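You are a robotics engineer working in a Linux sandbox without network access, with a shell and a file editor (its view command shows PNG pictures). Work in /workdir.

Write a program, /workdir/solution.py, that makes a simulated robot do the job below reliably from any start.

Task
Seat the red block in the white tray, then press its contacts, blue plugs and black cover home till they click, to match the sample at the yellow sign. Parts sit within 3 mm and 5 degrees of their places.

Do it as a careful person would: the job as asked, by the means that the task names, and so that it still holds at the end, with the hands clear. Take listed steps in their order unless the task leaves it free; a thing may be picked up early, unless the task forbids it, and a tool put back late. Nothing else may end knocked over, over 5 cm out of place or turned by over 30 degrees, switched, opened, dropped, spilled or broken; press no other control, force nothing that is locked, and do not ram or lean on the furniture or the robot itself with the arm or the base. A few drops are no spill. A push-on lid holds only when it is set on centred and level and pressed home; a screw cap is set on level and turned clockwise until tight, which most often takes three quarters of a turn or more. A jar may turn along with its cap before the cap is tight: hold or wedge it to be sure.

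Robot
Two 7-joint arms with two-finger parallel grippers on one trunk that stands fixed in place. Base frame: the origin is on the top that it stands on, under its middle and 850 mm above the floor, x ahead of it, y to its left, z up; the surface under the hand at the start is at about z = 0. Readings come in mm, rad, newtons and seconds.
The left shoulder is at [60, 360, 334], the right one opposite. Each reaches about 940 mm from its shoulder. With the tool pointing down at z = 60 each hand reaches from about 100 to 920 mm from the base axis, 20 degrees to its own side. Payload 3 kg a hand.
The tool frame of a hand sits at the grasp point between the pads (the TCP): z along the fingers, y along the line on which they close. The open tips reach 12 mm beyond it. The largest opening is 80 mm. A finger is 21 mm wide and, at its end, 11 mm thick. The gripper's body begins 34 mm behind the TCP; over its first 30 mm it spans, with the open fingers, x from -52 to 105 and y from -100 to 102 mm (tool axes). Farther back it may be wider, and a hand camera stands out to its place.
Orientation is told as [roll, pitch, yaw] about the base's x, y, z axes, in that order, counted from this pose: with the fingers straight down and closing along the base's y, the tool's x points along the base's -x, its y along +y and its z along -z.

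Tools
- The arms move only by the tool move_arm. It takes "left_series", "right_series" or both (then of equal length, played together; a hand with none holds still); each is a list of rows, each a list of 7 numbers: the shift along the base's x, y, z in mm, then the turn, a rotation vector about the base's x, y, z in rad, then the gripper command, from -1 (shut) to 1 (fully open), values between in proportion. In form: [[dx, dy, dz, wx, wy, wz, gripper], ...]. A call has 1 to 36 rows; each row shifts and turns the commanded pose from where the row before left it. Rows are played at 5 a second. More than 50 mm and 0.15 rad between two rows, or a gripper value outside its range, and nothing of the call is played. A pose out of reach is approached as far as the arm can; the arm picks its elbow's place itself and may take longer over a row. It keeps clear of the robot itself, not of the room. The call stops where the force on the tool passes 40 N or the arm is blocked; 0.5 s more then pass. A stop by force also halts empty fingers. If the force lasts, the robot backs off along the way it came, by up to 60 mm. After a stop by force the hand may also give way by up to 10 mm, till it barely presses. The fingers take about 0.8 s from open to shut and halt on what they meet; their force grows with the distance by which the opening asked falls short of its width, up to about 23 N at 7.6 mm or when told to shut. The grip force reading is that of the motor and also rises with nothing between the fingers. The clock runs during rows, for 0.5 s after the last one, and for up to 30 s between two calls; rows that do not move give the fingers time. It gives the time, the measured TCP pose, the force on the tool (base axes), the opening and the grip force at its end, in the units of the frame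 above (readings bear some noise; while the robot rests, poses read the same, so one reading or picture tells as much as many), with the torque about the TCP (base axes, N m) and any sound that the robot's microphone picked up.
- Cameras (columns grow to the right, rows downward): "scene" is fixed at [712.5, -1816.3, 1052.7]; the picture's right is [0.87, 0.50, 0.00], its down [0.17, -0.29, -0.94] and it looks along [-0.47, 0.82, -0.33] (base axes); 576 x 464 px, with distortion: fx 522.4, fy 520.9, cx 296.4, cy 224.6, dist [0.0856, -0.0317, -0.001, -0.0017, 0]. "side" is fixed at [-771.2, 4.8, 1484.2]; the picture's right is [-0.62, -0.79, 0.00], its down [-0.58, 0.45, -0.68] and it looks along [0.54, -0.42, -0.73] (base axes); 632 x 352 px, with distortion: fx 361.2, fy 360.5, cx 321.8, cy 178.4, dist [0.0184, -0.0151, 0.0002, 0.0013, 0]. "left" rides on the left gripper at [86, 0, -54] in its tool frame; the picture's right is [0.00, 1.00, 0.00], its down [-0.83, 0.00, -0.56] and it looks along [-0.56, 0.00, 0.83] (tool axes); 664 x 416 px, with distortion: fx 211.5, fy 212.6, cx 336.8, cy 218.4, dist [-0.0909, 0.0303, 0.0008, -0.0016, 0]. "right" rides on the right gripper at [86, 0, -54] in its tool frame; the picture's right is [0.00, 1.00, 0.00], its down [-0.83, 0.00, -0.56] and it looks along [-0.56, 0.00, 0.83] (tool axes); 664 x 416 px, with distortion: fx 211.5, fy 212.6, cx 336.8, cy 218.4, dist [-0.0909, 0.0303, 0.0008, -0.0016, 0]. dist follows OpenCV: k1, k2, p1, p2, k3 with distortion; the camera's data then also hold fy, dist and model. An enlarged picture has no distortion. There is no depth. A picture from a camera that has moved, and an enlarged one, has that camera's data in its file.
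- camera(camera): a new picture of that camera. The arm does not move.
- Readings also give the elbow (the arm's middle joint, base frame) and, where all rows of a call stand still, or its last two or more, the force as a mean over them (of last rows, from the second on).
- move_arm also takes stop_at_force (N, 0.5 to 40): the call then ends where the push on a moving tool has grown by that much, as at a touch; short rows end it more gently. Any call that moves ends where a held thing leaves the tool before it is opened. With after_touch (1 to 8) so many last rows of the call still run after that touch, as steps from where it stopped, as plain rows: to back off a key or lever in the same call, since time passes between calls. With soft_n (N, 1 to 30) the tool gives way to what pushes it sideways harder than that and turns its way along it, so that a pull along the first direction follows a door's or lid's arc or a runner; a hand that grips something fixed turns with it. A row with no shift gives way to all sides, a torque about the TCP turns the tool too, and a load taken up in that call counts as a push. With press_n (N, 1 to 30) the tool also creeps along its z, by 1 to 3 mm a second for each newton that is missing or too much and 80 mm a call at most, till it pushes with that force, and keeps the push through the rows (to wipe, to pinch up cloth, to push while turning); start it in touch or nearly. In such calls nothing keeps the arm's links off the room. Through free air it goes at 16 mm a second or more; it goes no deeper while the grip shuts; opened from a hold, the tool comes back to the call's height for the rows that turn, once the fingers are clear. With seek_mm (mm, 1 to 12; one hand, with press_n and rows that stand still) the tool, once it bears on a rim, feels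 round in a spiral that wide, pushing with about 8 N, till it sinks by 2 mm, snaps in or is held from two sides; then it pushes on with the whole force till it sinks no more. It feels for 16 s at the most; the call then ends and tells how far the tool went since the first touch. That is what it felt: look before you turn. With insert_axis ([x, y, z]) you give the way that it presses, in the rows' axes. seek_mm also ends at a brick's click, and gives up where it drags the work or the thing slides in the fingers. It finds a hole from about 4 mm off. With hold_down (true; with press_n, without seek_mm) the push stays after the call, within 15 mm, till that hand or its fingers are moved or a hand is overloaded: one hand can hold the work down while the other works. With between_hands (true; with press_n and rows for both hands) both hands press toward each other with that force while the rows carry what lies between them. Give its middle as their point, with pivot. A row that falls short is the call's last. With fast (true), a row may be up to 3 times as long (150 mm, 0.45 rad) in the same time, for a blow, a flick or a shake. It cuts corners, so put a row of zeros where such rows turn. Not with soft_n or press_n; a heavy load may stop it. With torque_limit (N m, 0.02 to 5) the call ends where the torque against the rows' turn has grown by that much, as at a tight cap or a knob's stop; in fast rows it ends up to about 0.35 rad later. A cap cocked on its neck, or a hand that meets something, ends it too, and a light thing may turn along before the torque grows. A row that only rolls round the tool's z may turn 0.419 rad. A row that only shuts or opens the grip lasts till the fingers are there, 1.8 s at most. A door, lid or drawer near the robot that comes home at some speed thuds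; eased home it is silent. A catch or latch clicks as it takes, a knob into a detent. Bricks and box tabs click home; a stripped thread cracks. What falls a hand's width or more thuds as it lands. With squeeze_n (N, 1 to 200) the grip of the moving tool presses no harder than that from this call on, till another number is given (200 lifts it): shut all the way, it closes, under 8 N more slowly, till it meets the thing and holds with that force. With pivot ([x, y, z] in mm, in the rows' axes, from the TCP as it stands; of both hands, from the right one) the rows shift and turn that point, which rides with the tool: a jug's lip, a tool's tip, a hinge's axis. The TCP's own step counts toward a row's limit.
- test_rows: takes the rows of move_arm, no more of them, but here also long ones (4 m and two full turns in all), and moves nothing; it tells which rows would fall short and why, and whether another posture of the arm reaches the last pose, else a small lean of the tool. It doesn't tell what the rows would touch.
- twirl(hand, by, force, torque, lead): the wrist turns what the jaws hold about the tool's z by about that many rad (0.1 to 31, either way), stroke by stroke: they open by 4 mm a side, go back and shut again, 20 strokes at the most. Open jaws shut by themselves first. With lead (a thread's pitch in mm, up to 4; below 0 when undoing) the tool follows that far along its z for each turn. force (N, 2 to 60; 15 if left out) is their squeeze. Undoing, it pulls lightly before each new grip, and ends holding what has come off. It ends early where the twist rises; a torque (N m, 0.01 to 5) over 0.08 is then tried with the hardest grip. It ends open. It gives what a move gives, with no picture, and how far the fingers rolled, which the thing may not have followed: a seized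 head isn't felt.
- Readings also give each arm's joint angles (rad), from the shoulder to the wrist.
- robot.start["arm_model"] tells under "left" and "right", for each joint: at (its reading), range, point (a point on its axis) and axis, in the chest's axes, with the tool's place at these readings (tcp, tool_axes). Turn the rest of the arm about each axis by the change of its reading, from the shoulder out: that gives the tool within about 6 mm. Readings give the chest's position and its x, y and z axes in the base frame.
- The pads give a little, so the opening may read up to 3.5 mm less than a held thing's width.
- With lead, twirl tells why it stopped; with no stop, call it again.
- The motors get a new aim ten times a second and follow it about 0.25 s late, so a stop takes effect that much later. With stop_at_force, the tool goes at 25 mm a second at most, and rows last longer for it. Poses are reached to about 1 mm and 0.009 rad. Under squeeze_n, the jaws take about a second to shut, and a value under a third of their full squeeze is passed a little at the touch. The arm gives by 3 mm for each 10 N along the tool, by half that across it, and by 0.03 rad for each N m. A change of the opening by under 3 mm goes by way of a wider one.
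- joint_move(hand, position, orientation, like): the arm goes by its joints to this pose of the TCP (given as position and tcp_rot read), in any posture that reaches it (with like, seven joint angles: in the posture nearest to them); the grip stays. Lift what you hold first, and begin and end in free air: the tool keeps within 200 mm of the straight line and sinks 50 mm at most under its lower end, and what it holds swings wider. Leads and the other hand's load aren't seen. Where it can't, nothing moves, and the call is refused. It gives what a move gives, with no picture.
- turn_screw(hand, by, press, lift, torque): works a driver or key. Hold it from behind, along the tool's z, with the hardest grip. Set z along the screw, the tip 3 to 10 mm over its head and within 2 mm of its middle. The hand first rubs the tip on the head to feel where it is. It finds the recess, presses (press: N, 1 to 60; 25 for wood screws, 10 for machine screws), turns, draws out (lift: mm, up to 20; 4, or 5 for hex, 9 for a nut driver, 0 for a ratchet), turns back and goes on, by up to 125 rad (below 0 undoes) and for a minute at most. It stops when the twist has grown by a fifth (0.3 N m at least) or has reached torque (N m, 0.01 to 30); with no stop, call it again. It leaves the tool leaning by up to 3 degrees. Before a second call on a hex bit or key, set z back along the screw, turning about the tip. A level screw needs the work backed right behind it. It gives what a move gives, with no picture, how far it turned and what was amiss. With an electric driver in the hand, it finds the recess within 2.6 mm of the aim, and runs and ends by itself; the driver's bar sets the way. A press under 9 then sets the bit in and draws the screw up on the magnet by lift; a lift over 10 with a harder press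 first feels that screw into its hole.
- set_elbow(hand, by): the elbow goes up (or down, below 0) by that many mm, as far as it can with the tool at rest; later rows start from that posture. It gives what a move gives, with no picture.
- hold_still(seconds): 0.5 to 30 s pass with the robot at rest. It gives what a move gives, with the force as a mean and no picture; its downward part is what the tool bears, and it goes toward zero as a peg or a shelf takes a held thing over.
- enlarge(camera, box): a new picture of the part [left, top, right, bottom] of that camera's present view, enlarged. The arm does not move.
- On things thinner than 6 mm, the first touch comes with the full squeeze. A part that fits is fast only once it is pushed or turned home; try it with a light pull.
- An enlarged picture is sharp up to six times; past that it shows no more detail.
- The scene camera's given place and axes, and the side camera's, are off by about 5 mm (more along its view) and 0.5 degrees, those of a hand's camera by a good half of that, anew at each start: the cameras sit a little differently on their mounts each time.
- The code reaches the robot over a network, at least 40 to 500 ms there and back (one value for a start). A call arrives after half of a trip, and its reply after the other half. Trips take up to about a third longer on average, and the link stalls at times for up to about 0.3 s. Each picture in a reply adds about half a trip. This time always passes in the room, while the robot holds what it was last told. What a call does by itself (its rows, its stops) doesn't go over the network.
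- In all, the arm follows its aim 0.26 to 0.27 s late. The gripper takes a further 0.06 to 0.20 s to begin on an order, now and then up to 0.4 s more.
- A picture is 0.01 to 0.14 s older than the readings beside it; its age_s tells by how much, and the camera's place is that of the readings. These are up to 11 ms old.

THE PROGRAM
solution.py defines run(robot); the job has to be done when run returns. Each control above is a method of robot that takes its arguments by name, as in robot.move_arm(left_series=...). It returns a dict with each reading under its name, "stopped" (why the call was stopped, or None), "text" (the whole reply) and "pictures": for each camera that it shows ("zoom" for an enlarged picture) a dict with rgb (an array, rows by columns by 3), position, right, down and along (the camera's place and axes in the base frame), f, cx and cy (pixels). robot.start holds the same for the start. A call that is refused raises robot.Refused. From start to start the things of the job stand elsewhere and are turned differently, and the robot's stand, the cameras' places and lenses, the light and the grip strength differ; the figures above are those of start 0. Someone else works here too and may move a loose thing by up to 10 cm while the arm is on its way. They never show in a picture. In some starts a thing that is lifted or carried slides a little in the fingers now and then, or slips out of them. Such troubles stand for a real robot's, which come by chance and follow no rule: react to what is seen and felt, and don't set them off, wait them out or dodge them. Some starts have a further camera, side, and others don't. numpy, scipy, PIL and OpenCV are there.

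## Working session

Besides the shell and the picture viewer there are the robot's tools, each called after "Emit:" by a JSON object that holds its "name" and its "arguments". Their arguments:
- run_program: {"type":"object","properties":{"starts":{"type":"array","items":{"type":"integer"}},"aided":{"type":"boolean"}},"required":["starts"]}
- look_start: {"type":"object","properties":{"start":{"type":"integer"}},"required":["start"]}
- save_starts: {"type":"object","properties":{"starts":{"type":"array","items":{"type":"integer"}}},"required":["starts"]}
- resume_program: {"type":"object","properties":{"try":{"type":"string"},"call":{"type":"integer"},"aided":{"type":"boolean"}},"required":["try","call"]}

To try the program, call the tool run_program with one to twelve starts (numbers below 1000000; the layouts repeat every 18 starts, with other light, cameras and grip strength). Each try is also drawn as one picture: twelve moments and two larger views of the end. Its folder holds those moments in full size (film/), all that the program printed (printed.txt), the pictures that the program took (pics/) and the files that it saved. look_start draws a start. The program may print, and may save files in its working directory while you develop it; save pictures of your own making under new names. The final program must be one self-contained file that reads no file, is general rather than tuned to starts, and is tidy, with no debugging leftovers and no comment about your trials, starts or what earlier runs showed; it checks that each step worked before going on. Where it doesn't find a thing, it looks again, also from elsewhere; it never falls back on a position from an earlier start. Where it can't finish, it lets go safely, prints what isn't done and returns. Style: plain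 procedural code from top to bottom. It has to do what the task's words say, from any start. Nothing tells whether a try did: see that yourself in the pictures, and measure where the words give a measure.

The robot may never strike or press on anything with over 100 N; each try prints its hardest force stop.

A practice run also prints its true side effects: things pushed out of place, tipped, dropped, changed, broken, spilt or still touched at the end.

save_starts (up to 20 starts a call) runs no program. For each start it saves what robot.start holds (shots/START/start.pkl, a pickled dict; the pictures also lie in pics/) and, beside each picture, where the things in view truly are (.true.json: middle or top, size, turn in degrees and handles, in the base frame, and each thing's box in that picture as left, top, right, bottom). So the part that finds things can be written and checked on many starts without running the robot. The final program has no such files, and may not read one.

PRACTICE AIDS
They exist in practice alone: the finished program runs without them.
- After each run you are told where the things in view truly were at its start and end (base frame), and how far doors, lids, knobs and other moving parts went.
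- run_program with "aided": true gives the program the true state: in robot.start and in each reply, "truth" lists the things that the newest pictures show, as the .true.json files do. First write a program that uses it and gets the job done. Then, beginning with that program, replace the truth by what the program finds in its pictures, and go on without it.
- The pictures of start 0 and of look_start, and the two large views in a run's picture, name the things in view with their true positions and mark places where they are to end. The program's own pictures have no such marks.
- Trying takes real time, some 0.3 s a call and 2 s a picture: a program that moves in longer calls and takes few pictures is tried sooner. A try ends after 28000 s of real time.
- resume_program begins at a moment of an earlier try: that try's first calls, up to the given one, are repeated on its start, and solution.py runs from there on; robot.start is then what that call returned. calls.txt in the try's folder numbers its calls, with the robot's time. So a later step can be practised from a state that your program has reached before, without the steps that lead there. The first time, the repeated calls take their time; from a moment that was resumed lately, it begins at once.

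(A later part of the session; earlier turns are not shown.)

```bash
cd /workdir && ls && cat src/a_head.py && cat src/b_vision.py
```

```text
an1.py
an2.py
an3.py
an4.py
an5.py
base.py
body.py
cal.pkl
data.py
dev.py
pics
runs
shots
solution.py
src
start0
summ.py
t1.py
util.py
"""Assemble the connector: block into the tray, then contacts, plugs and cover, as in the sample.

Units are mm and degrees. A pose is a pair (position, rotation matrix). A box is a pair
(pose, half sizes). Things are found by matching their edges in the hand cameras' pictures.
"""
import cv2
import numpy as np
from scipy import fft, ndimage
from scipy.optimize import least_squares
from scipy.spatial.transform import Rotation

EX, EY, EZ = np.eye(3)
ORIGIN = (np.zeros(3), np.eye(3))
TOOL_DOWN = np.diag([-1.0, 1.0, -1.0])

# The parts, each in its own frame: origin under its middle, yellow key dot towards -x, -y.
SIZE = {"tray": (140, 84, 24), "sample": (140, 84, 24), "block": (104, 50, 24),
        "cover": (111, 50, 20), "rack": (256, 30, 20)}
HOLES = np.array([[x, y, 24.0] for y in (-12.5, 12.5) for x in (-37.5, -12.5, 12.5, 37.5)])
TRAY_MARKS = np.array([[-58, -32, 24.0], [-61, 33, 24.15], [61, 33, 24.15], [61, -33, 24.15]])
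KEY_DOT = {"tray": TRAY_MARKS[0], "sample": TRAY_MARKS[0], "block": np.array([-45.6, -17.0, 24.0])}
POCKET_FLOOR = 15.0
COVER_SEAT = 28.0
SHANK, SHANK_RADIUS, COLLAR_TOP, COLLAR_RADIUS = 16.0, 3.4, 18.5, 6.0
PIN_LENGTH = {"silver": 42.0, "gold": 42.0, "blue": 38.0}
PIN_RADIUS = {"silver": 4.0, "gold": 3.0, "blue": 4.0}


# ---------------------------------------------------------------- geometry

def unit(v):
    return v / np.maximum(np.linalg.norm(v, axis=-1, keepdims=True), 1e-9)


def turn(yaw, pitch=0.0):
    return Rotation.from_euler("ZY", [yaw, pitch], degrees=True).as_matrix()


def heading(v):
    return np.degrees(np.arctan2(v[1], v[0]))


def wrap(angle):
    return (angle + 180.0) % 360.0 - 180.0


def angle_between(a, b):
    return np.degrees(np.arccos(np.clip(unit(a) @ unit(b), -1, 1)))


def swing(a, b):
    """The smallest rotation that takes the direction a to b."""
    return Rotation.from_rotvec(unit(np.cross(a, b)) * angle_between(a, b), degrees=True).as_matrix()


def flat_pose(x, y, z, yaw):
    return np.array([x, y, z], float), turn(yaw)


def place(pose, points):
    return np.asarray(points, float) @ pose[1].T + pose[0]


def local(pose, points):
    return (np.asarray(points, float) - pose[0]) @ pose[1]


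def compose(a, b):
    return place(a, b[0]), a[1] @ b[1]


def inverse(pose):
    return -pose[0] @ pose[1], pose[1].T


def shifted(pose, by):
    return pose[0] + by, pose[1]


def box(pose, low, high):
    low, high = np.array(low, float), np.array(high, float)
    return (place(pose, (low + high) / 2), pose[1]), (high - low) / 2


def corners(body, margin=0.0):
    signs = np.array([[x, y, z] for x in (-1, 1) for y in (-1, 1) for z in (-1, 1)])
    return place(body[0], signs * (body[1] + margin))


def distance_to(bodies, points):
    """The distance of each point from the nearest box, below zero inside one."""
    nearest = np.full(np.shape(points)[:-1], np.inf)
    for pose, half in bodies:
        out = np.abs(local(pose, points)) - half
        gap = np.linalg.norm(np.maximum(out, 0), axis=-1) + np.minimum(out.max(-1), 0)
        nearest = np.minimum(nearest, gap)
    return nearest


def blocked(bodies, eye, points):
    """Tells for each point whether a box lies between it and the eye."""
    hit = np.zeros(points.shape[:-1], bool)
    for pose, half in bodies:
        start, way = local(pose, eye), (points - eye) @ pose[1] + 1e-9
        a, b = (-half - start) / way, (half - start) / way
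        enter, leave = np.minimum(a, b).max(-1), np.maximum(a, b).min(-1)
        hit |= (enter < leave) & (enter < 1) & (leave > 0)
    return hit


def finger_boxes(tool, opening):
    bodies = []
    for side in (-1, 1):
        for inner, outer, front, back in ((0, 11.5, 12, -9), (6, 18, -9, -16), (6, 26, -16, -36)):
            y = sorted([side * (opening / 2 + inner), side * (opening / 2 + outer)])
            bodies.append(box(tool, (-10.5, y[0], back), (10.5, y[1], front)))
    return bodies


def palm_boxes(tool):
    camera = compose(tool, (np.array([92.0, 0, -63.0]), turn(0, -34.0)))
    return [box(tool, (-21, -104, -104), (21, 104, -35)), box(tool, (-53, -17, -82), (-21, 17, -41)),
            box(tool, (21, -8, -100), (85, 8, -68)), box(camera, (-14, -14, -14), (14, 14, 14)),
            box(tool, (-46, -46, -200), (46, 46, -102)), box(tool, (-75, -75, -145), (0, 75, -106))]


def part_boxes(name, pose):
    x, y, z = SIZE[name]
    bodies = [box(pose, (-x / 2, -y / 2, 0), (x / 2, y / 2, z))]
    if name == "sample":
        bodies += [box(pose, (-56, -25, 0), (56, 25, 48)), box(pose, (-42, -17, 0), (42, 17, 65)),
                   box(pose, (-67, 42, 0), (67, 46, 123))]
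    return bodies


def pin_boxes(kind, pose):
    r = PIN_RADIUS[kind]
    return [box(pose, (-5.5, -5.5, 0), (5.5, 5.5, COLLAR_TOP)), box(pose, (-r, -r, 0), (r, r, PIN_LENGTH[kind]))]


# ---------------------------------------------------------------- pictures

def project(pic, points):
    q = local(pic["pose"], points)
    return q[..., :2] / np.maximum(q[..., 2:], 1.0) * pic["f"] + pic["centre"]


def sample(image, uv):
    flat = uv.reshape(-1, 2).astype(np.float32)
    padded = np.zeros((len(flat) // 1024 + 1, 1024, 2), np.float32)
    padded.reshape(-1, 2)[:len(flat)] = flat
    values = cv2.remap(image, padded, None, cv2.INTER_LINEAR, borderMode=cv2.BORDER_REPLICATE)
    return values.reshape(-1, image.shape[2])[:len(flat)].reshape(uv.shape[:-1] + image.shape[2:])


def in_view(pic, points, screens=()):
    uv = project(pic, points)
    inside = ((uv > 2) & (uv < np.array(pic["rgb"].shape[1::-1]) - 3)).all(-1)
    return inside & ~blocked(pic["screens"] + list(screens), pic["pose"][0], points)


def colours(pics, points, screens=()):
    """The colours at these points, from all pictures that show them."""
    found = [sample(p["rgb"], project(p, points))[in_view(p, points, screens)] for p in pics]
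    return np.concatenate(found)


def hue(rgb, name):
    r, g, b = np.moveaxis(rgb, -1, 0)
    lead = {"red": r - 2 * g + b - np.abs(g - b), "gold": np.minimum(r, 1.5 * g) - b, "blue": b - (r + g) / 2}[name]
    return lead / (rgb.max(-1) + 20.0)


def hue_at(pics, points, name, screens=()):
    rgb = colours(pics, points, screens)
    return float(np.median(hue(rgb, name))) if len(rgb) else 0.0


def edge_field(rgb, blur):
    """The strength and doubled direction of the edge at each pixel, whichever side is brighter."""
    smooth = cv2.GaussianBlur(np.log(rgb + 25.0), (0, 0), blur)
    gx, gy = (cv2.Sobel(smooth, cv2.CV_32F, a, 1 - a, scale=blur / 8) for a in (1, 0))
    xx, yy, xy = (gx * gx).mean(-1), (gy * gy).mean(-1), (gx * gy).mean(-1)
    floor = max(0.018 ** 2, 8 * float(np.median(xx + yy)))
    return np.dstack([xx - yy, 2 * xy]) / (xx + yy + floor)[..., None]


def support(pic, edges, blur, screens=()):
    """How much of these edges the picture shows, and how much of them it could show."""
    points, tangents, weights = edges
    if blur not in pic["fields"]:
        pic["fields"][blur] = edge_field(pic["rgb"], blur)
    normal = unit((np.cross(tangents, points - pic["pose"][0]) @ pic["pose"][1])[..., :2])
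    field = sample(pic["fields"][blur], project(pic, points))
    match = field[..., 0] * (normal[..., 0] ** 2 - normal[..., 1] ** 2) + field[..., 1] * 2 * normal.prod(-1)
    weights = weights * in_view(pic, points, screens)
    return (match * weights).sum(-1), weights.sum(-1)


def quality(pics, model, pose, screens=()):
    shown, total = np.sum([support(p, model(pose, p["pose"][0]), 1.0, screens) for p in pics], axis=0)
    return shown / (total + 5.0)


def fit(pics, model, pose, spread, reaches, screens=()):
    """Moves a pose till the model's edges lie on those in the pictures.

    spread: how far it may be off along and about its own axes; reaches: the search width per round.
    """
    first = pose
    prior = np.diag(1 / np.r_[spread[:3], np.radians(spread[3:])] ** 2)
    for reach in reaches:
        rows, offsets, trust = [], [], []
        for pic in pics:
            eye = pic["pose"][0]
            points, tangents, weights = model(pose, eye)
            keep = (weights > 0) & in_view(pic, points, screens)
            if not keep.any():
                continue
            points, tangents, weights = points[keep], tangents[keep], weights[keep]
            pixel = np.linalg.norm(pose[0] - eye) / pic["f"]
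            width = max(reach, 1.5 * pixel)
            steps = np.arange(-np.ceil(2 * width / pixel) - 2, np.ceil(2 * width / pixel) + 3) * pixel / 2
            normal = unit(np.cross(tangents, points - eye))
            line = points[:, None] + steps[:, None] * normal[:, None]
            profile = sum(sample(pic["rgb"], project(pic, line + k * pixel * tangents[:, None])) for k in (-1, 0, 1))
            slope = ndimage.gaussian_filter1d(np.log(profile / 3 + 25.0), 1.6, axis=1, order=1, mode="nearest")
            slope = np.linalg.norm(slope, axis=-1)
            peak = (slope[:, 1:-1] >= slope[:, :-2]) & (slope[:, 1:-1] > slope[:, 2:])
            best = 1 + (np.sqrt(slope[:, 1:-1]) * peak * np.exp(-(steps[1:-1] / width) ** 2)).argmax(1)
            before, at, after = (slope[np.arange(len(best)), best + k] for k in (-1, 0, 1))
            offsets.append(steps[best] + np.clip((after - before) / (2 * at - before - after + 1e-9), -1, 1) * pixel / 4)
            trust.append(weights * peak.any(1) * at ** 2 / (at ** 2 + 0.015 ** 2) / (0.3 ** 2 + pixel ** 2))
            rows.append(np.hstack([normal @ pose[1], np.cross(points - pose[0], normal) @ pose[1]]))
        if not rows:
            break
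        rows, offsets, trust = np.vstack(rows), np.concatenate(offsets), np.concatenate(trust)
        gone = np.r_[local(first, pose[0]), Rotation.from_matrix(first[1].T @ pose[1]).as_rotvec()]
        step = np.zeros(6)
        for scale in (1.0, 0.5, 0.3, 0.3):
            weight = trust / (1 + ((offsets - rows @ step) / (scale * reach)) ** 2)
            step = np.linalg.solve((rows.T * weight) @ rows + prior, (rows.T * weight) @ offsets - prior @ gone)
        pose = compose(pose, (step[:3], Rotation.from_rotvec(step[3:]).as_matrix()))
    return pose


# ---------------------------------------------------------------- edge models

def polyline(vertices, z, weight=1.0):
    rows = []
    for a, b in zip(np.array(vertices[:-1], float), np.array(vertices[1:], float)):
        length = np.linalg.norm(b - a)
        for t in np.linspace(3, length - 3, int(length / 2.5)):
            rows.append([*(a + t * unit(b - a)), z, *unit(b - a), 0, weight])
    return rows


def rectangle(x, y, z, weight=1.0, key=0.0):
    return polyline([(-x + key, -y), (x, -y), (x, y), (-x, y), (-x, -y + key)] + [(-x + key, -y)] * (key > 0), z, weight)


def rings(centres, radius, z, weight=1.0):
    angles = np.linspace(0, 2 * np.pi, 16, endpoint=False)
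    return [[c[0] + radius * np.cos(a), c[1] + radius * np.sin(a), z, -np.sin(a), np.cos(a), 0, weight]
            for c in centres for a in angles]


EDGES = {
    "tray": rectangle(70, 42, 23.5, 0.5) + rectangle(52.5, 25.5, 23, 1.0, 9.0) + rings([KEY_DOT["tray"]], 4.5, 24, 2.0),
    "sample": rectangle(55.3, 24.8, 48) + rings(HOLES, 4.6, 48, 0.5) + rings([KEY_DOT["tray"]], 4.5, 24, 2.0)
    + polyline([(-70, 42), (-70, -42), (70, -42), (70, 42)], 23.5, 0.5),
    "block": rectangle(51.7, 24.7, 23.6, 0.5, 9.0) + rings(HOLES, 5.0, 24) + rings(HOLES, 3.7, 22.7, 0.5)
    + rings([KEY_DOT["block"]], 1.8, 24),
    "cover": rectangle(55.3, 24.8, 19.8) + rings(HOLES, 5.0, 20),
    "rack": rectangle(127.7, 14.7, 19.7, 0.5) + rings([(x, 0) for x in np.arange(-112, 113, 32)], 4.2, 20),
}


def part_model(name):
    table = np.array(EDGES[name])
    return lambda pose, eye: (place(pose, table[:, :3]), table[:, 3:6] @ pose[1].T, table[:, 6])


def pin_outline(kind, foot, axis, eye):
    """The edges of pins as seen from the eye; foot and axis may hold many pins at once."""
    radius, length = PIN_RADIUS[kind], PIN_LENGTH[kind]
    foot, axis = foot[..., None, :], axis[..., None, :]
    sight = unit(eye - foot - 22 * axis)
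    cos = (sight * axis).sum(-1)
    sin = np.sqrt(np.maximum(1 - cos ** 2, 1e-4))
    side = unit(np.cross(axis, sight) + 1e-6)
    near, up = np.cross(side, axis), np.cross(sight, side)
    pieces = []
    for r, heights, beyond in ((radius, np.linspace(COLLAR_TOP + 2, length - radius, 5), -cos),
                               (SHANK_RADIUS, np.array([2.0, 9.0, 13.0]), cos)):
        h, s = np.tile(heights, 2), np.repeat([-1.0, 1.0], len(heights))
        clear = np.abs(h - (SHANK + COLLAR_TOP) / 2) * sin > 5 * beyond + 1.5 * sin
        pieces.append((foot + h[:, None] * axis + r * s[:, None] * side, axis, 1.5 * sin * clear))
    a = np.radians(np.arange(-75, 76, 25))[:, None]
    pieces.append((foot + (length - radius) * axis + radius * (np.cos(a) * up + np.sin(a) * side),
                   np.cos(a) * side - np.sin(a) * up, 0.8 * (cos > -0.6)))
    a = np.radians(np.arange(15, 360, 30))[:, None]
    front, wide = np.cos(a[:, 0]) > 0, np.abs(np.sin(a[:, 0])) > 0.8
    for h, r, shown in ((COLLAR_TOP, COLLAR_RADIUS, front | wide & (cos > 0) | ~wide & (sin < 0.15)),
                        (SHANK, COLLAR_RADIUS, front & (sin > 0.4) | wide & (cos < 0)),
                        (0.5, SHANK_RADIUS - 0.2, 0.4 * (front & (sin > 0.35)))):
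        tangent = np.cos(a) * side - np.sin(a) * near
        seen_length = np.linalg.norm(np.cross(tangent, sight), axis=-1)
        pieces.append((foot + h * axis + r * (np.cos(a) * near + np.sin(a) * side), tangent, shown * seen_length))
    return (np.concatenate([p for p, _, _ in pieces], -2),
            np.concatenate([np.broadcast_to(t, p.shape) for p, t, _ in pieces], -2),
            np.concatenate([np.broadcast_to(w, p.shape[:-1]) for p, _, w in pieces], -1))


def pin_model(kind):
    return lambda pose, eye: pin_outline(kind, pose[0], pose[1][:, 2], eye)


# ---------------------------------------------------------------- finding things

def ground_grid(centre, half, step, z):
    x, y = np.meshgrid(*(centre[k] + np.arange(-half, half + step / 2, step) for k in (0, 1)))
    return np.dstack([x, y, np.full_like(x, z)])


def peaks(score, count, apart):
    top = (score == ndimage.maximum_filter(score, apart)) & (score > 0)
    order = np.argsort(-score[top])[:count]
    return [tuple(index) for index in np.argwhere(top)[order]]


def part_guesses(pics, name, centre, half, z):
    """The likeliest flat poses of a part, from its top edges in a plan view of all pictures."""
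    table = np.array(EDGES[name])
    table = table[table[:, 2] > table[:, 2].max() - 1.2]
    grid = ground_grid(centre, half, 1.0, z + table[:, 2].max())
    field, views = 0, 0
    for pic in pics:
        seen = ndimage.zoom(in_view(pic, grid[::4, ::4]), 4, order=0)[:len(grid), :len(grid)]
        edges = edge_field(sample(pic["rgb"], project(pic, grid)), 1.0)
        field, views = field + (edges[..., 0] + 1j * edges[..., 1]) * seen, views + seen
    field = ndimage.gaussian_filter(field / np.maximum(views, 1), 1.2)[::2, ::2]
    size = fft.next_fast_len(len(field) + SIZE[name][0] // 4 + 8)
    spectrum = fft.fft2(field.astype(np.complex64), (size, size))
    best, best_yaw = np.zeros(field.shape), np.zeros(field.shape)
    for yaw in np.arange(0, 180, 360 / SIZE[name][0]):
        cell = np.round(table[:, :3] @ turn(yaw).T / 2).astype(int)
        tangent = table[:, 3:6] @ turn(yaw).T
        stamp = np.zeros((size, size), np.complex64)
        np.add.at(stamp, (cell[:, 1], cell[:, 0]), -table[:, 6] * (tangent[:, 0] + 1j * tangent[:, 1]) ** 2)
        score = fft.ifft2(spectrum * np.conj(fft.fft2(stamp))).real[:len(field), :len(field)]
        best_yaw[score > best] = yaw
        best = np.maximum(best, score)
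    return [flat_pose(*grid[2 * i, 2 * j, :2], z, best_yaw[i, j]) for i, j in peaks(best, 10, 9)]


def keyed(pics, name, pose):
    """Of a pose and its half turn, the one that has the yellow dot in its place, and how yellow that is."""
    ring = ground_grid(KEY_DOT[name], 1.0, 1.0, KEY_DOT[name][2]).reshape(-1, 3)
    options = [(pose[0], pose[1] @ turn(a)) for a in (0, 180)]
    yellow = [hue_at(pics, place(p, ring), "gold") for p in options]
    return options[int(np.argmax(yellow))], max(yellow)


def looks_like(pics, name, pose):
    """Whether the colours at this pose are those of the part."""
    top = place(pose, [[x, 0, 48 if name == "sample" else SIZE[name][2]] for x in (-45, -25, 0, 25, 45)])
    if (hue_at(pics, top, "red") > 0.2) != (name == "block"):
        return False
    return name not in ("tray", "sample") or keyed(pics, name, pose)[1] > 0.15


def find_part(pics, name, centre, half, taken=(), z=0.0):
    """The pose of a part within this square and outside the taken boxes, or None."""
    model, best, best_pose = part_model(name), 0.4, None
    for pose in part_guesses(pics, name, centre, half, z):
        if distance_to(taken, pose[0] + 5 * EZ) < 0:
            continue
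        pose = fit(pics, model, pose, (5, 5, 0.5, 0.01, 0.01, 5), (3, 2, 1))
        if name in KEY_DOT:
            pose = fit(pics, model, keyed(pics, name, pose)[0], (5, 5, 0.5, 0.01, 0.01, 5), (1.5, 1))
        score = quality(pics, model, pose)
        if score > best and looks_like(pics, name, pose):
            best, best_pose = score, pose
    return best_pose
```

```bash
cd /workdir && cat base.py body.py data.py dev.py an3.py t1.py util.py
```

```text
import numpy as np, cv2, pickle
from scipy.spatial.transform import Rotation as Rot
R0=np.diag([-1.,1,-1])
S={}
def upd(r):
    for k,v in r.items():
        if k not in('pictures',): S[k]=v
    return r
def pose(h):
    return np.array(S[h+'_position'],float), Rot.from_euler('xyz',S[h+'_tcp_rot']).as_matrix()@R0
def ori(yaw,pitch=0,roll=0):
    return (Rot.from_euler('z',yaw,degrees=True)*Rot.from_euler('y',pitch,degrees=True)*Rot.from_euler('x',roll,degrees=True)).as_matrix()@R0
GR={'left':1,'right':1}
def rows_to(h,p,R=None,g=None,step=45,n=None):
    p0,Rc=pose(h)
    if R is None: R=Rc
    if g is not None: GR[h]=g
    d=np.array(p,float)-p0; w=Rot.from_matrix(R@Rc.T).as_rotvec()
    n=n or int(max(1,np.ceil(np.linalg.norm(d)/step),np.ceil(np.linalg.norm(w)/0.14)))
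    return [[*(d/n),*(w/n),GR[h]] for _ in range(n)]
def go(robot,h,p,R=None,g=None,step=45,**kw):
    rows=[[float(x) for x in r] for r in rows_to(h,p,R,g,step)]
    for i in range(0,len(rows),36):
        r=upd(robot.move_arm(**{h+'_series':rows[i:i+36]},**kw))
        if r['stopped']: print('STOP',r['stopped']); break
    return r
CAM_P=np.array([86.,0,-54]); CAM_A=np.array([-0.563,0,0.8264])
def proj(pic,P):
    P=np.atleast_2d(np.asarray(P,float))-pic['position']
    z=P@pic['along']; x=P@pic['right']/z; y=P@pic['down']/z
    if 'dist' in pic:
        k1,k2,p1,p2,k3=pic['dist']; r2=x*x+y*y; g=1+k1*r2+k2*r2*r2+k3*r2**3
        x,y=x*g+2*p1*x*y+p2*(r2+2*x*x), y*g+p1*(r2+2*y*y)+2*p2*x*y
    return np.stack([pic['f']*x+pic['cx'],pic.get('fy',pic['f'])*y+pic['cy']],1)
def look_at(robot,h,P,yaw,pitch,dist,up=0.25):
    R=ori(yaw,pitch)
    a=CAM_A+up*np.array([0.8264,0,0.563]); a/=np.linalg.norm(a)
    c=np.array(P,float)-R@a*dist
    p=c-R@CAM_P
    print('look',h,p.round())
    return go(robot,h,p,R)
def zoom(robot,h,P,half):
    pic=upd(robot.camera(camera=h))['pictures'][h]
    u=proj(pic,P)[0]; d=(np.array(P)-pic['position'])@pic['along']
    w=half*pic['f']/d
    box=[u[0]-w,u[1]-w*0.625,u[0]+w,u[1]+w*0.625]
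    return upd(robot.enlarge(camera=h,box=[int(round(b)) for b in box]))['pictures']['zoom']
LOG=[]
def keep(r,name,tag=''):
    p=dict(r['pictures'][name]); p['S']={k:v for k,v in r.items() if k not in('pictures','text')}; p['tag']=tag
    LOG.append(p); return p
def dump():
    pickle.dump(LOG,open('log.pkl','wb'))
def zoom2(robot,h,P,half,tag='',asp=0.625):
    p,R=pose(h); c=p+R@CAM_P
    pic=dict(robot.start['pictures'][h]); pic['position']=c; pic['along']=R@CAM_A; pic['right']=R[:,1]; pic['down']=np.cross(pic['along'],pic['right'])
    u=proj(pic,P)[0]; d=(np.array(P)-pic['position'])@pic['along']
    w=half*pic['f']/d
    box=np.clip([u[0]-w,u[1]-w*asp,u[0]+w,u[1]+w*asp],0,[664,416,664,416])
    q=keep(upd(robot.enlarge(camera=h,box=[int(round(b)) for b in box])),'zoom',tag); q['hand']=h; q['box']=box
    return q
def show(tag,r,h='right'):
    extra=[l for l in r['text'].split('\n') if not l.startswith(('left','right','chest','clock'))]
    print(tag,r['clock'],r[h+'_position'],np.round(r[h+'_tcp_rot'],3).tolist(),'F',r[h+'_contact_force'],'T',r[h+'_ft_torque'],'w',r[h+'_width'],r[h+'_grip_force'],r['stopped'],extra)
def mv(robot,h,rows,**kw):
    return upd(robot.move_arm(**{h+'_series':[[float(x) for x in r] for r in rows]},**kw))
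def settle(robot,h,p,R,n=2,tag='settle'):
    for i in range(n):
        r=go(robot,h,p,R)
        q,Q=pose(h)
        print(tag,i,(q-p).round(1),(Rot.from_matrix(Q@R.T).as_rotvec()*1000).round(0))
    return r
def grip(robot,h,w,n=1,**kw):
    GR[h]=-1 if w<=0 else w/40-1
    return mv(robot,h,[[0,0,0,0,0,0,GR[h]]]*n,**kw)
def down(robot,h,dz,step,**kw):
    n=int(np.ceil(abs(dz)/step))
    return mv(robot,h,[[0,0,-dz/n,0,0,0,GR[h]]]*n,**kw)
def loc(c,yaw,x,y):
    a=np.radians(yaw); return np.array([c[0]+x*np.cos(a)-y*np.sin(a),c[1]+x*np.sin(a)+y*np.cos(a)])
SH={'left':np.array([60,360.]),'right':np.array([60,-360.])}
def az(h,p): d=np.array(p[:2])-SH[h]; return np.degrees(np.arctan2(d[1],d[0]))
def cur_yaw(h):
    p,R=pose(h); y=np.degrees(np.arctan2(-R[0,1],R[1,1]))
    g=az(h,p)+np.degrees(S[h+'_joint angles'][6])*(1 if h=='left' else -1)
    return g+(y-g+180)%360-180
def go2(robot,h,p,yaw,pitch=0):
    p0,R=pose(h); y0=cur_yaw(h); t0=Rot.from_matrix(Rot.from_euler('z',-y0,degrees=True).as_matrix()@R@R0).as_rotvec(); t1=np.radians([0,pitch,0])
    n=int(np.ceil(max(np.linalg.norm(p-p0)/48,np.hypot(np.radians(yaw-y0),np.linalg.norm(t1-t0))/0.14,1)))
    Q=[Rot.from_euler('z',y0+(yaw-y0)*k/n,degrees=True)*Rot.from_rotvec(t0+(t1-t0)*k/n) for k in range(n+1)]
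    rows=[[*((p-p0)/n),*(Q[k+1]*Q[k].inv()).as_rotvec(),GR[h]] for k in range(n)]
    for i in range(0,n,36): r=mv(robot,h,rows[i:i+36])
    q,R=pose(h); e=np.linalg.norm(q-p); a=np.degrees(Rot.from_matrix(R@ori(yaw,pitch).T).magnitude())
    if e>5 or a>1.5 or r['stopped']: print('OFF',p.round(),round(yaw),pitch,round(e),round(a),r['stopped'],S[h+'_joint angles'])
def shot(robot,h,pts,tag):
    p,R=pose(h); pic=dict(robot.start['pictures'][h]); pic['position']=p+R@CAM_P; pic['along']=R@CAM_A; pic['right']=R[:,1]; pic['down']=np.cross(pic['along'],pic['right'])
    u=proj(pic,pts); box=np.clip([*u.min(0),*u.max(0)],0,[664,416,664,416])
    q=keep(upd(robot.enlarge(camera=h,box=[int(round(b)) for b in box])),'zoom',tag); q['hand']=h; q['box']=box; q['tcp']=(p,R); q['joints']=S[h+'_joint angles']
    return q
def cam_to(robot,h,c,yaw,pitch): go2(robot,h,np.array(c,float)-ori(yaw,pitch)@CAM_P,yaw,pitch)
def run(robot):
    upd(robot.start); h='right'
    tr={t['name']:t for t in robot.start['truth']}
    go(robot,'left',[380,520,400],ori(0),g=1)
    cam_to(robot,h,[340,-110,480],45,14)
    r=upd(robot.camera(camera=h)); keep(r,h,'raw'); tr.update({t['name']:t for t in r['truth']}); truth=r['truth']
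    q=keep(upd(robot.enlarge(camera=h,box=[116,0,548,270])),'zoom','over')
    B,K,T=[np.array(tr[n]['centre'][:2]) for n in('red block','black cover','white tray')]
    u=(K-B)/np.linalg.norm(K-B); v=np.array([u[1],-u[0]]); C=(B+K)/2-110*v; yaw=np.degrees(np.arctan2(v[1],v[0]))
    def rect(u0,u1,v0,v1): return [[*(C+a*u+b*v),z] for a in(u0,(u0+u1)/2,u1) for b in(v0,v1) for z in(0,40)]
    for k,(a,b) in enumerate([(-190,-70),(120,-50),(-60,110)]):
        cam_to(robot,h,[*(C+a*u+b*v),390],yaw,[14,14,34][k])
        shot(robot,h,rect(-310,310,-190,190),'wide%d'%k)
        shot(robot,h,rect(-310,10,-180,60),'tile%d'%k); shot(robot,h,rect(-10,310,-180,60),'tile%d'%k)
    cam_to(robot,h,[*(C+260*u+70*v),330],yaw,34)
    shot(robot,h,rect(150,430,-60,110),'sample')
    for dy,pitch,d in[(-100,0,200),(0,30,220),(100,0,190),(10,0,160)]:
        y=az(h,T)+45+dy; R=ori(y,pitch); a=CAM_A+0.25*np.array([0.8264,0,0.563]); a/=np.linalg.norm(a)
        cam_to(robot,h,np.array([*T,24])-R@a*d,y,pitch)
        shot(robot,h,[[*loc(T,tr['white tray']['yaw'],x,y),24] for x in(-78,78) for y in(-50,50)],'tray')
    cam_to(robot,h,[340,-110,480],45,14)
    r=upd(robot.camera(camera=h)); LOG.append({'tag':'truth','first':truth,'last':r['truth']})
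    dump()
import pickle,glob,json,numpy as np
def runs():
    return {int(d.split('start')[1]):d for d in glob.glob('runs/00[78]_start*')}
def load(s):
    L=pickle.load(open(runs()[s]+'/log.pkl','rb'))
    tr={}
    lists=[L[-1]['first'],L[-1]['last']]+[p['S'].get('truth',[]) for p in L[:-1]]+[json.load(open(f))['things'] for f in glob.glob(f'shots/{s%18}/pics/*.true.json')]
    for l in lists:
        for t in l: tr[(t['name'],tuple(t['centre']))]=t
    return L[:-1],list(tr.values())
import numpy as np,cv2,pickle,time,glob
src=''.join(open(f).read() for f in sorted(glob.glob('src/[ab]_*.py')))
exec(compile(src,'src','exec'))
from data import *
from util import montage
np.set_printoptions(precision=2,suppress=True,linewidth=200)
CAL=pickle.load(open('cal.pkl','rb'))
MOUNT=(np.array([86.2,0,-54.]),np.array([[0,1,0],[-.8264,0,-.563],[-.563,0,.8264]]).T)
def conv(p,x=np.zeros(6),w=80):
    given=(p['position'],Rotation.from_matrix(np.stack([p['right'],p['down'],p['along']],1)).as_matrix())
    tool=compose(given,inverse(MOUNT))
    return dict(rgb=p['rgb'].astype(np.float32),f=p['f'],centre=np.array([p['cx'],p['cy']]),given=given,tool=tool,pose=compose(given,(x[:3],Rotation.from_rotvec(x[3:6]/1000).as_matrix())),fields={},screens=[(b[0],b[1]+2) for b in finger_boxes(tool,w)+palm_boxes(tool)[:1]],tag=p.get('tag'))
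def draw(pic,edges,k=1,im=None,col=(0,255,0)):
    if im is None: im=cv2.resize(pic['rgb'].astype(np.uint8)[...,::-1],None,fx=k,fy=k,interpolation=cv2.INTER_CUBIC)
    P,T,w=edges; ok=(w>0)&in_view(pic,P)
    for u in project(pic,P[ok]): cv2.circle(im,tuple(((u+0.5)*k-0.5).round().astype(int)),1 if k>1 else 0,col,-1)
    return im
NAMES={'tray':'white tray','block':'red block','cover':'black cover','rack':'contact rack'}
def true_pose(tr,name):
    t=[t for t in tr if t['name']==NAMES[name]][0]; return flat_pose(*t['centre'][:2],0,t['yaw'])
from data import *
from an1 import ortho,proj,Rot,cv2,montage,loc,R0
from scipy.optimize import least_squares
def fix(p,x):
    Rc=np.stack([p['right'],p['down'],p['along']],1); q=dict(p)
    q['position']=p['position']+Rc@x[:3]; Rn=Rc@Rot.from_rotvec(x[3:6]/1000).as_matrix()
    q['right'],q['down'],q['along']=Rn.T; return q
def spot(p,c,kind,rad,search):
    res=0.15; im=ortho(p,c,0,24,search+rad*2,search+rad*2,res).astype(np.float32)
    v=(im[...,0]+im[...,1])/2-im[...,2] if kind=='y' else -im.mean(2)
    k=int(rad*1.8/res); Y,X=np.mgrid[-k:k+1,-k:k+1]*res; r=np.hypot(X,Y)
    t=np.clip((rad-r)/0.5+0.5,0,1).astype(np.float32); m=r<rad*1.6; t=((t-t[m].mean())*m).astype(np.float32)
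    sc=cv2.filter2D(v,-1,t); e=int(rad*2/res); sc[:e]=sc[-e:]=-1e9; sc[:,:e]=sc[:,-e:]=-1e9
    i,j=np.unravel_index(sc.argmax(),sc.shape)
    f=lambda a,b,c:0.5*(a-c)/(a-2*b+c)
    h=search+rad*2
    return np.array([c[0]-h+(j+f(*sc[i,j-1:j+2]))*res,c[1]+h-(i+f(*sc[i-1:i+2,j]))*res,24])
F=np.array([[-58,-32],[-61,33],[61,33],[61,-33.]])
def calib(s):
    L,tr=load(s); T=[t for t in tr if t['name']=='white tray'][0]; obs=[]
    for p in L:
        if p['tag']!='tray': continue
        d=spot(p,loc(T['centre'],T['yaw'],*F[0]),'y',4.5,12); off=d[:2]-loc(T['centre'],T['yaw'],*F[0])
        obs.append((p,proj(p,[d]+[spot(p,loc(T['centre'],T['yaw'],*f)+off,'k',1.4,3) for f in F[1:]])))
    def res(x):
        o=[]; P=np.c_[[loc(x[6:8],x[8],*f) for f in [x[10:12],F[1]*x[13:15],F[2]*x[13:15],F[3]*x[13:15]]],[x[9]]+[x[9]+x[12]]*3]
        for p,u in obs:
            q=fix(p,x); o+=list(((proj(q,P)-u)*((P-q['position'])@q['along'])[:,None]/q['f']).ravel())
        return np.r_[o,x[:3]/3*.1,x[3:6]/5*.1,(x[9]-24)/.3*.1]
    r=least_squares(res,np.r_[np.zeros(6),T['centre'][:2],T['yaw'],24,F[0],0,1,1],loss='soft_l1',f_scale=0.2)
    return r,T,L,tr
if __name__=='__main__':
  C={}
  for s in sorted(runs()):
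    r,T,L,tr=calib(s); x=r.x; C[s]=x[:6]
    m=np.mean([p['tcp'][1].T@(p['position']-p['tcp'][0]) for p in L if 'tcp' in p],0); sd=np.std([p['tcp'][1].T@(p['position']-p['tcp'][0]) for p in L if 'tcp' in p],0)
    print(s,x[:6].round(1),(x[6:9]-[*T['centre'][:2],T['yaw']]).round(1),x[9:13].round(2),(x[13:]*[61,33]).round(2),r.fun[:32].std().round(2),m.round(1),sd.round(1),len([t for t in tr if t['name'].split()[-1] in('contact','plug')]))
  pickle.dump(C,open('cal.pkl','wb'))
from dev import *
import sys
for s in sorted(runs()):
    L,tr=load(s); out=f'{s:2d}'
    t0=time.time()
    pics=[conv(p) for p in L if p['tag']=='over']; c=np.array([400,-80])
    sm=find_part(pics,'sample',c,430); taken=part_boxes('sample',sm) if sm else []
    out+=f" sample {None if sm is None else (*sm[0][:2].round(),round(heading(sm[1][:,0])),round(quality(pics,part_model('sample'),sm),2))}".replace('np.float64','').replace('np.float32','')
    for n in('tray','block','cover','rack'):
        if n=='cover': pics=[conv(p,CAL[s]) for p in L if p['tag'].startswith('wide')]
        p=find_part(pics,n,c,430,taken); T=true_pose(tr,n)
        if p is None: out+=f' | {n} NONE'; continue
        taken=taken+part_boxes(n,p)
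        out+=f" | {n} {np.linalg.norm((p[0]-T[0])[:2]):.1f} {wrap(heading(p[1][:,0])-heading(T[1][:,0])):.0f} q{quality(pics,part_model(n),p):.2f}"
    print(out,f'{time.time()-t0:.0f}s',flush=True)
import cv2, numpy as np, sys
def montage(files,out,cols=2,scale=1.0,labels=True):
    ims=[cv2.imread(f) if isinstance(f,str) else f for f in files]
    ims=[cv2.resize(i,None,fx=scale,fy=scale,interpolation=cv2.INTER_CUBIC if scale>1 else cv2.INTER_AREA) for i in ims]
    h=max(i.shape[0] for i in ims); w=max(i.shape[1] for i in ims)
    rows=(len(ims)+cols-1)//cols
    M=np.zeros((rows*h,cols*w,3),np.uint8)
    for k,i in enumerate(ims):
        r,c=divmod(k,cols); M[r*h:r*h+i.shape[0],c*w:c*w+i.shape[1]]=i
        if labels and isinstance(files[k],str):
            cv2.putText(M,'/'.join(files[k].split('/')[-3:]).replace('pics/',''),(c*w+3,r*h+12),0,0.4,(0,255,255),1)
    cv2.imwrite(out,M)
if __name__=='__main__':
    montage(sys.argv[4:],sys.argv[1],int(sys.argv[2]),float(sys.argv[3]))
```

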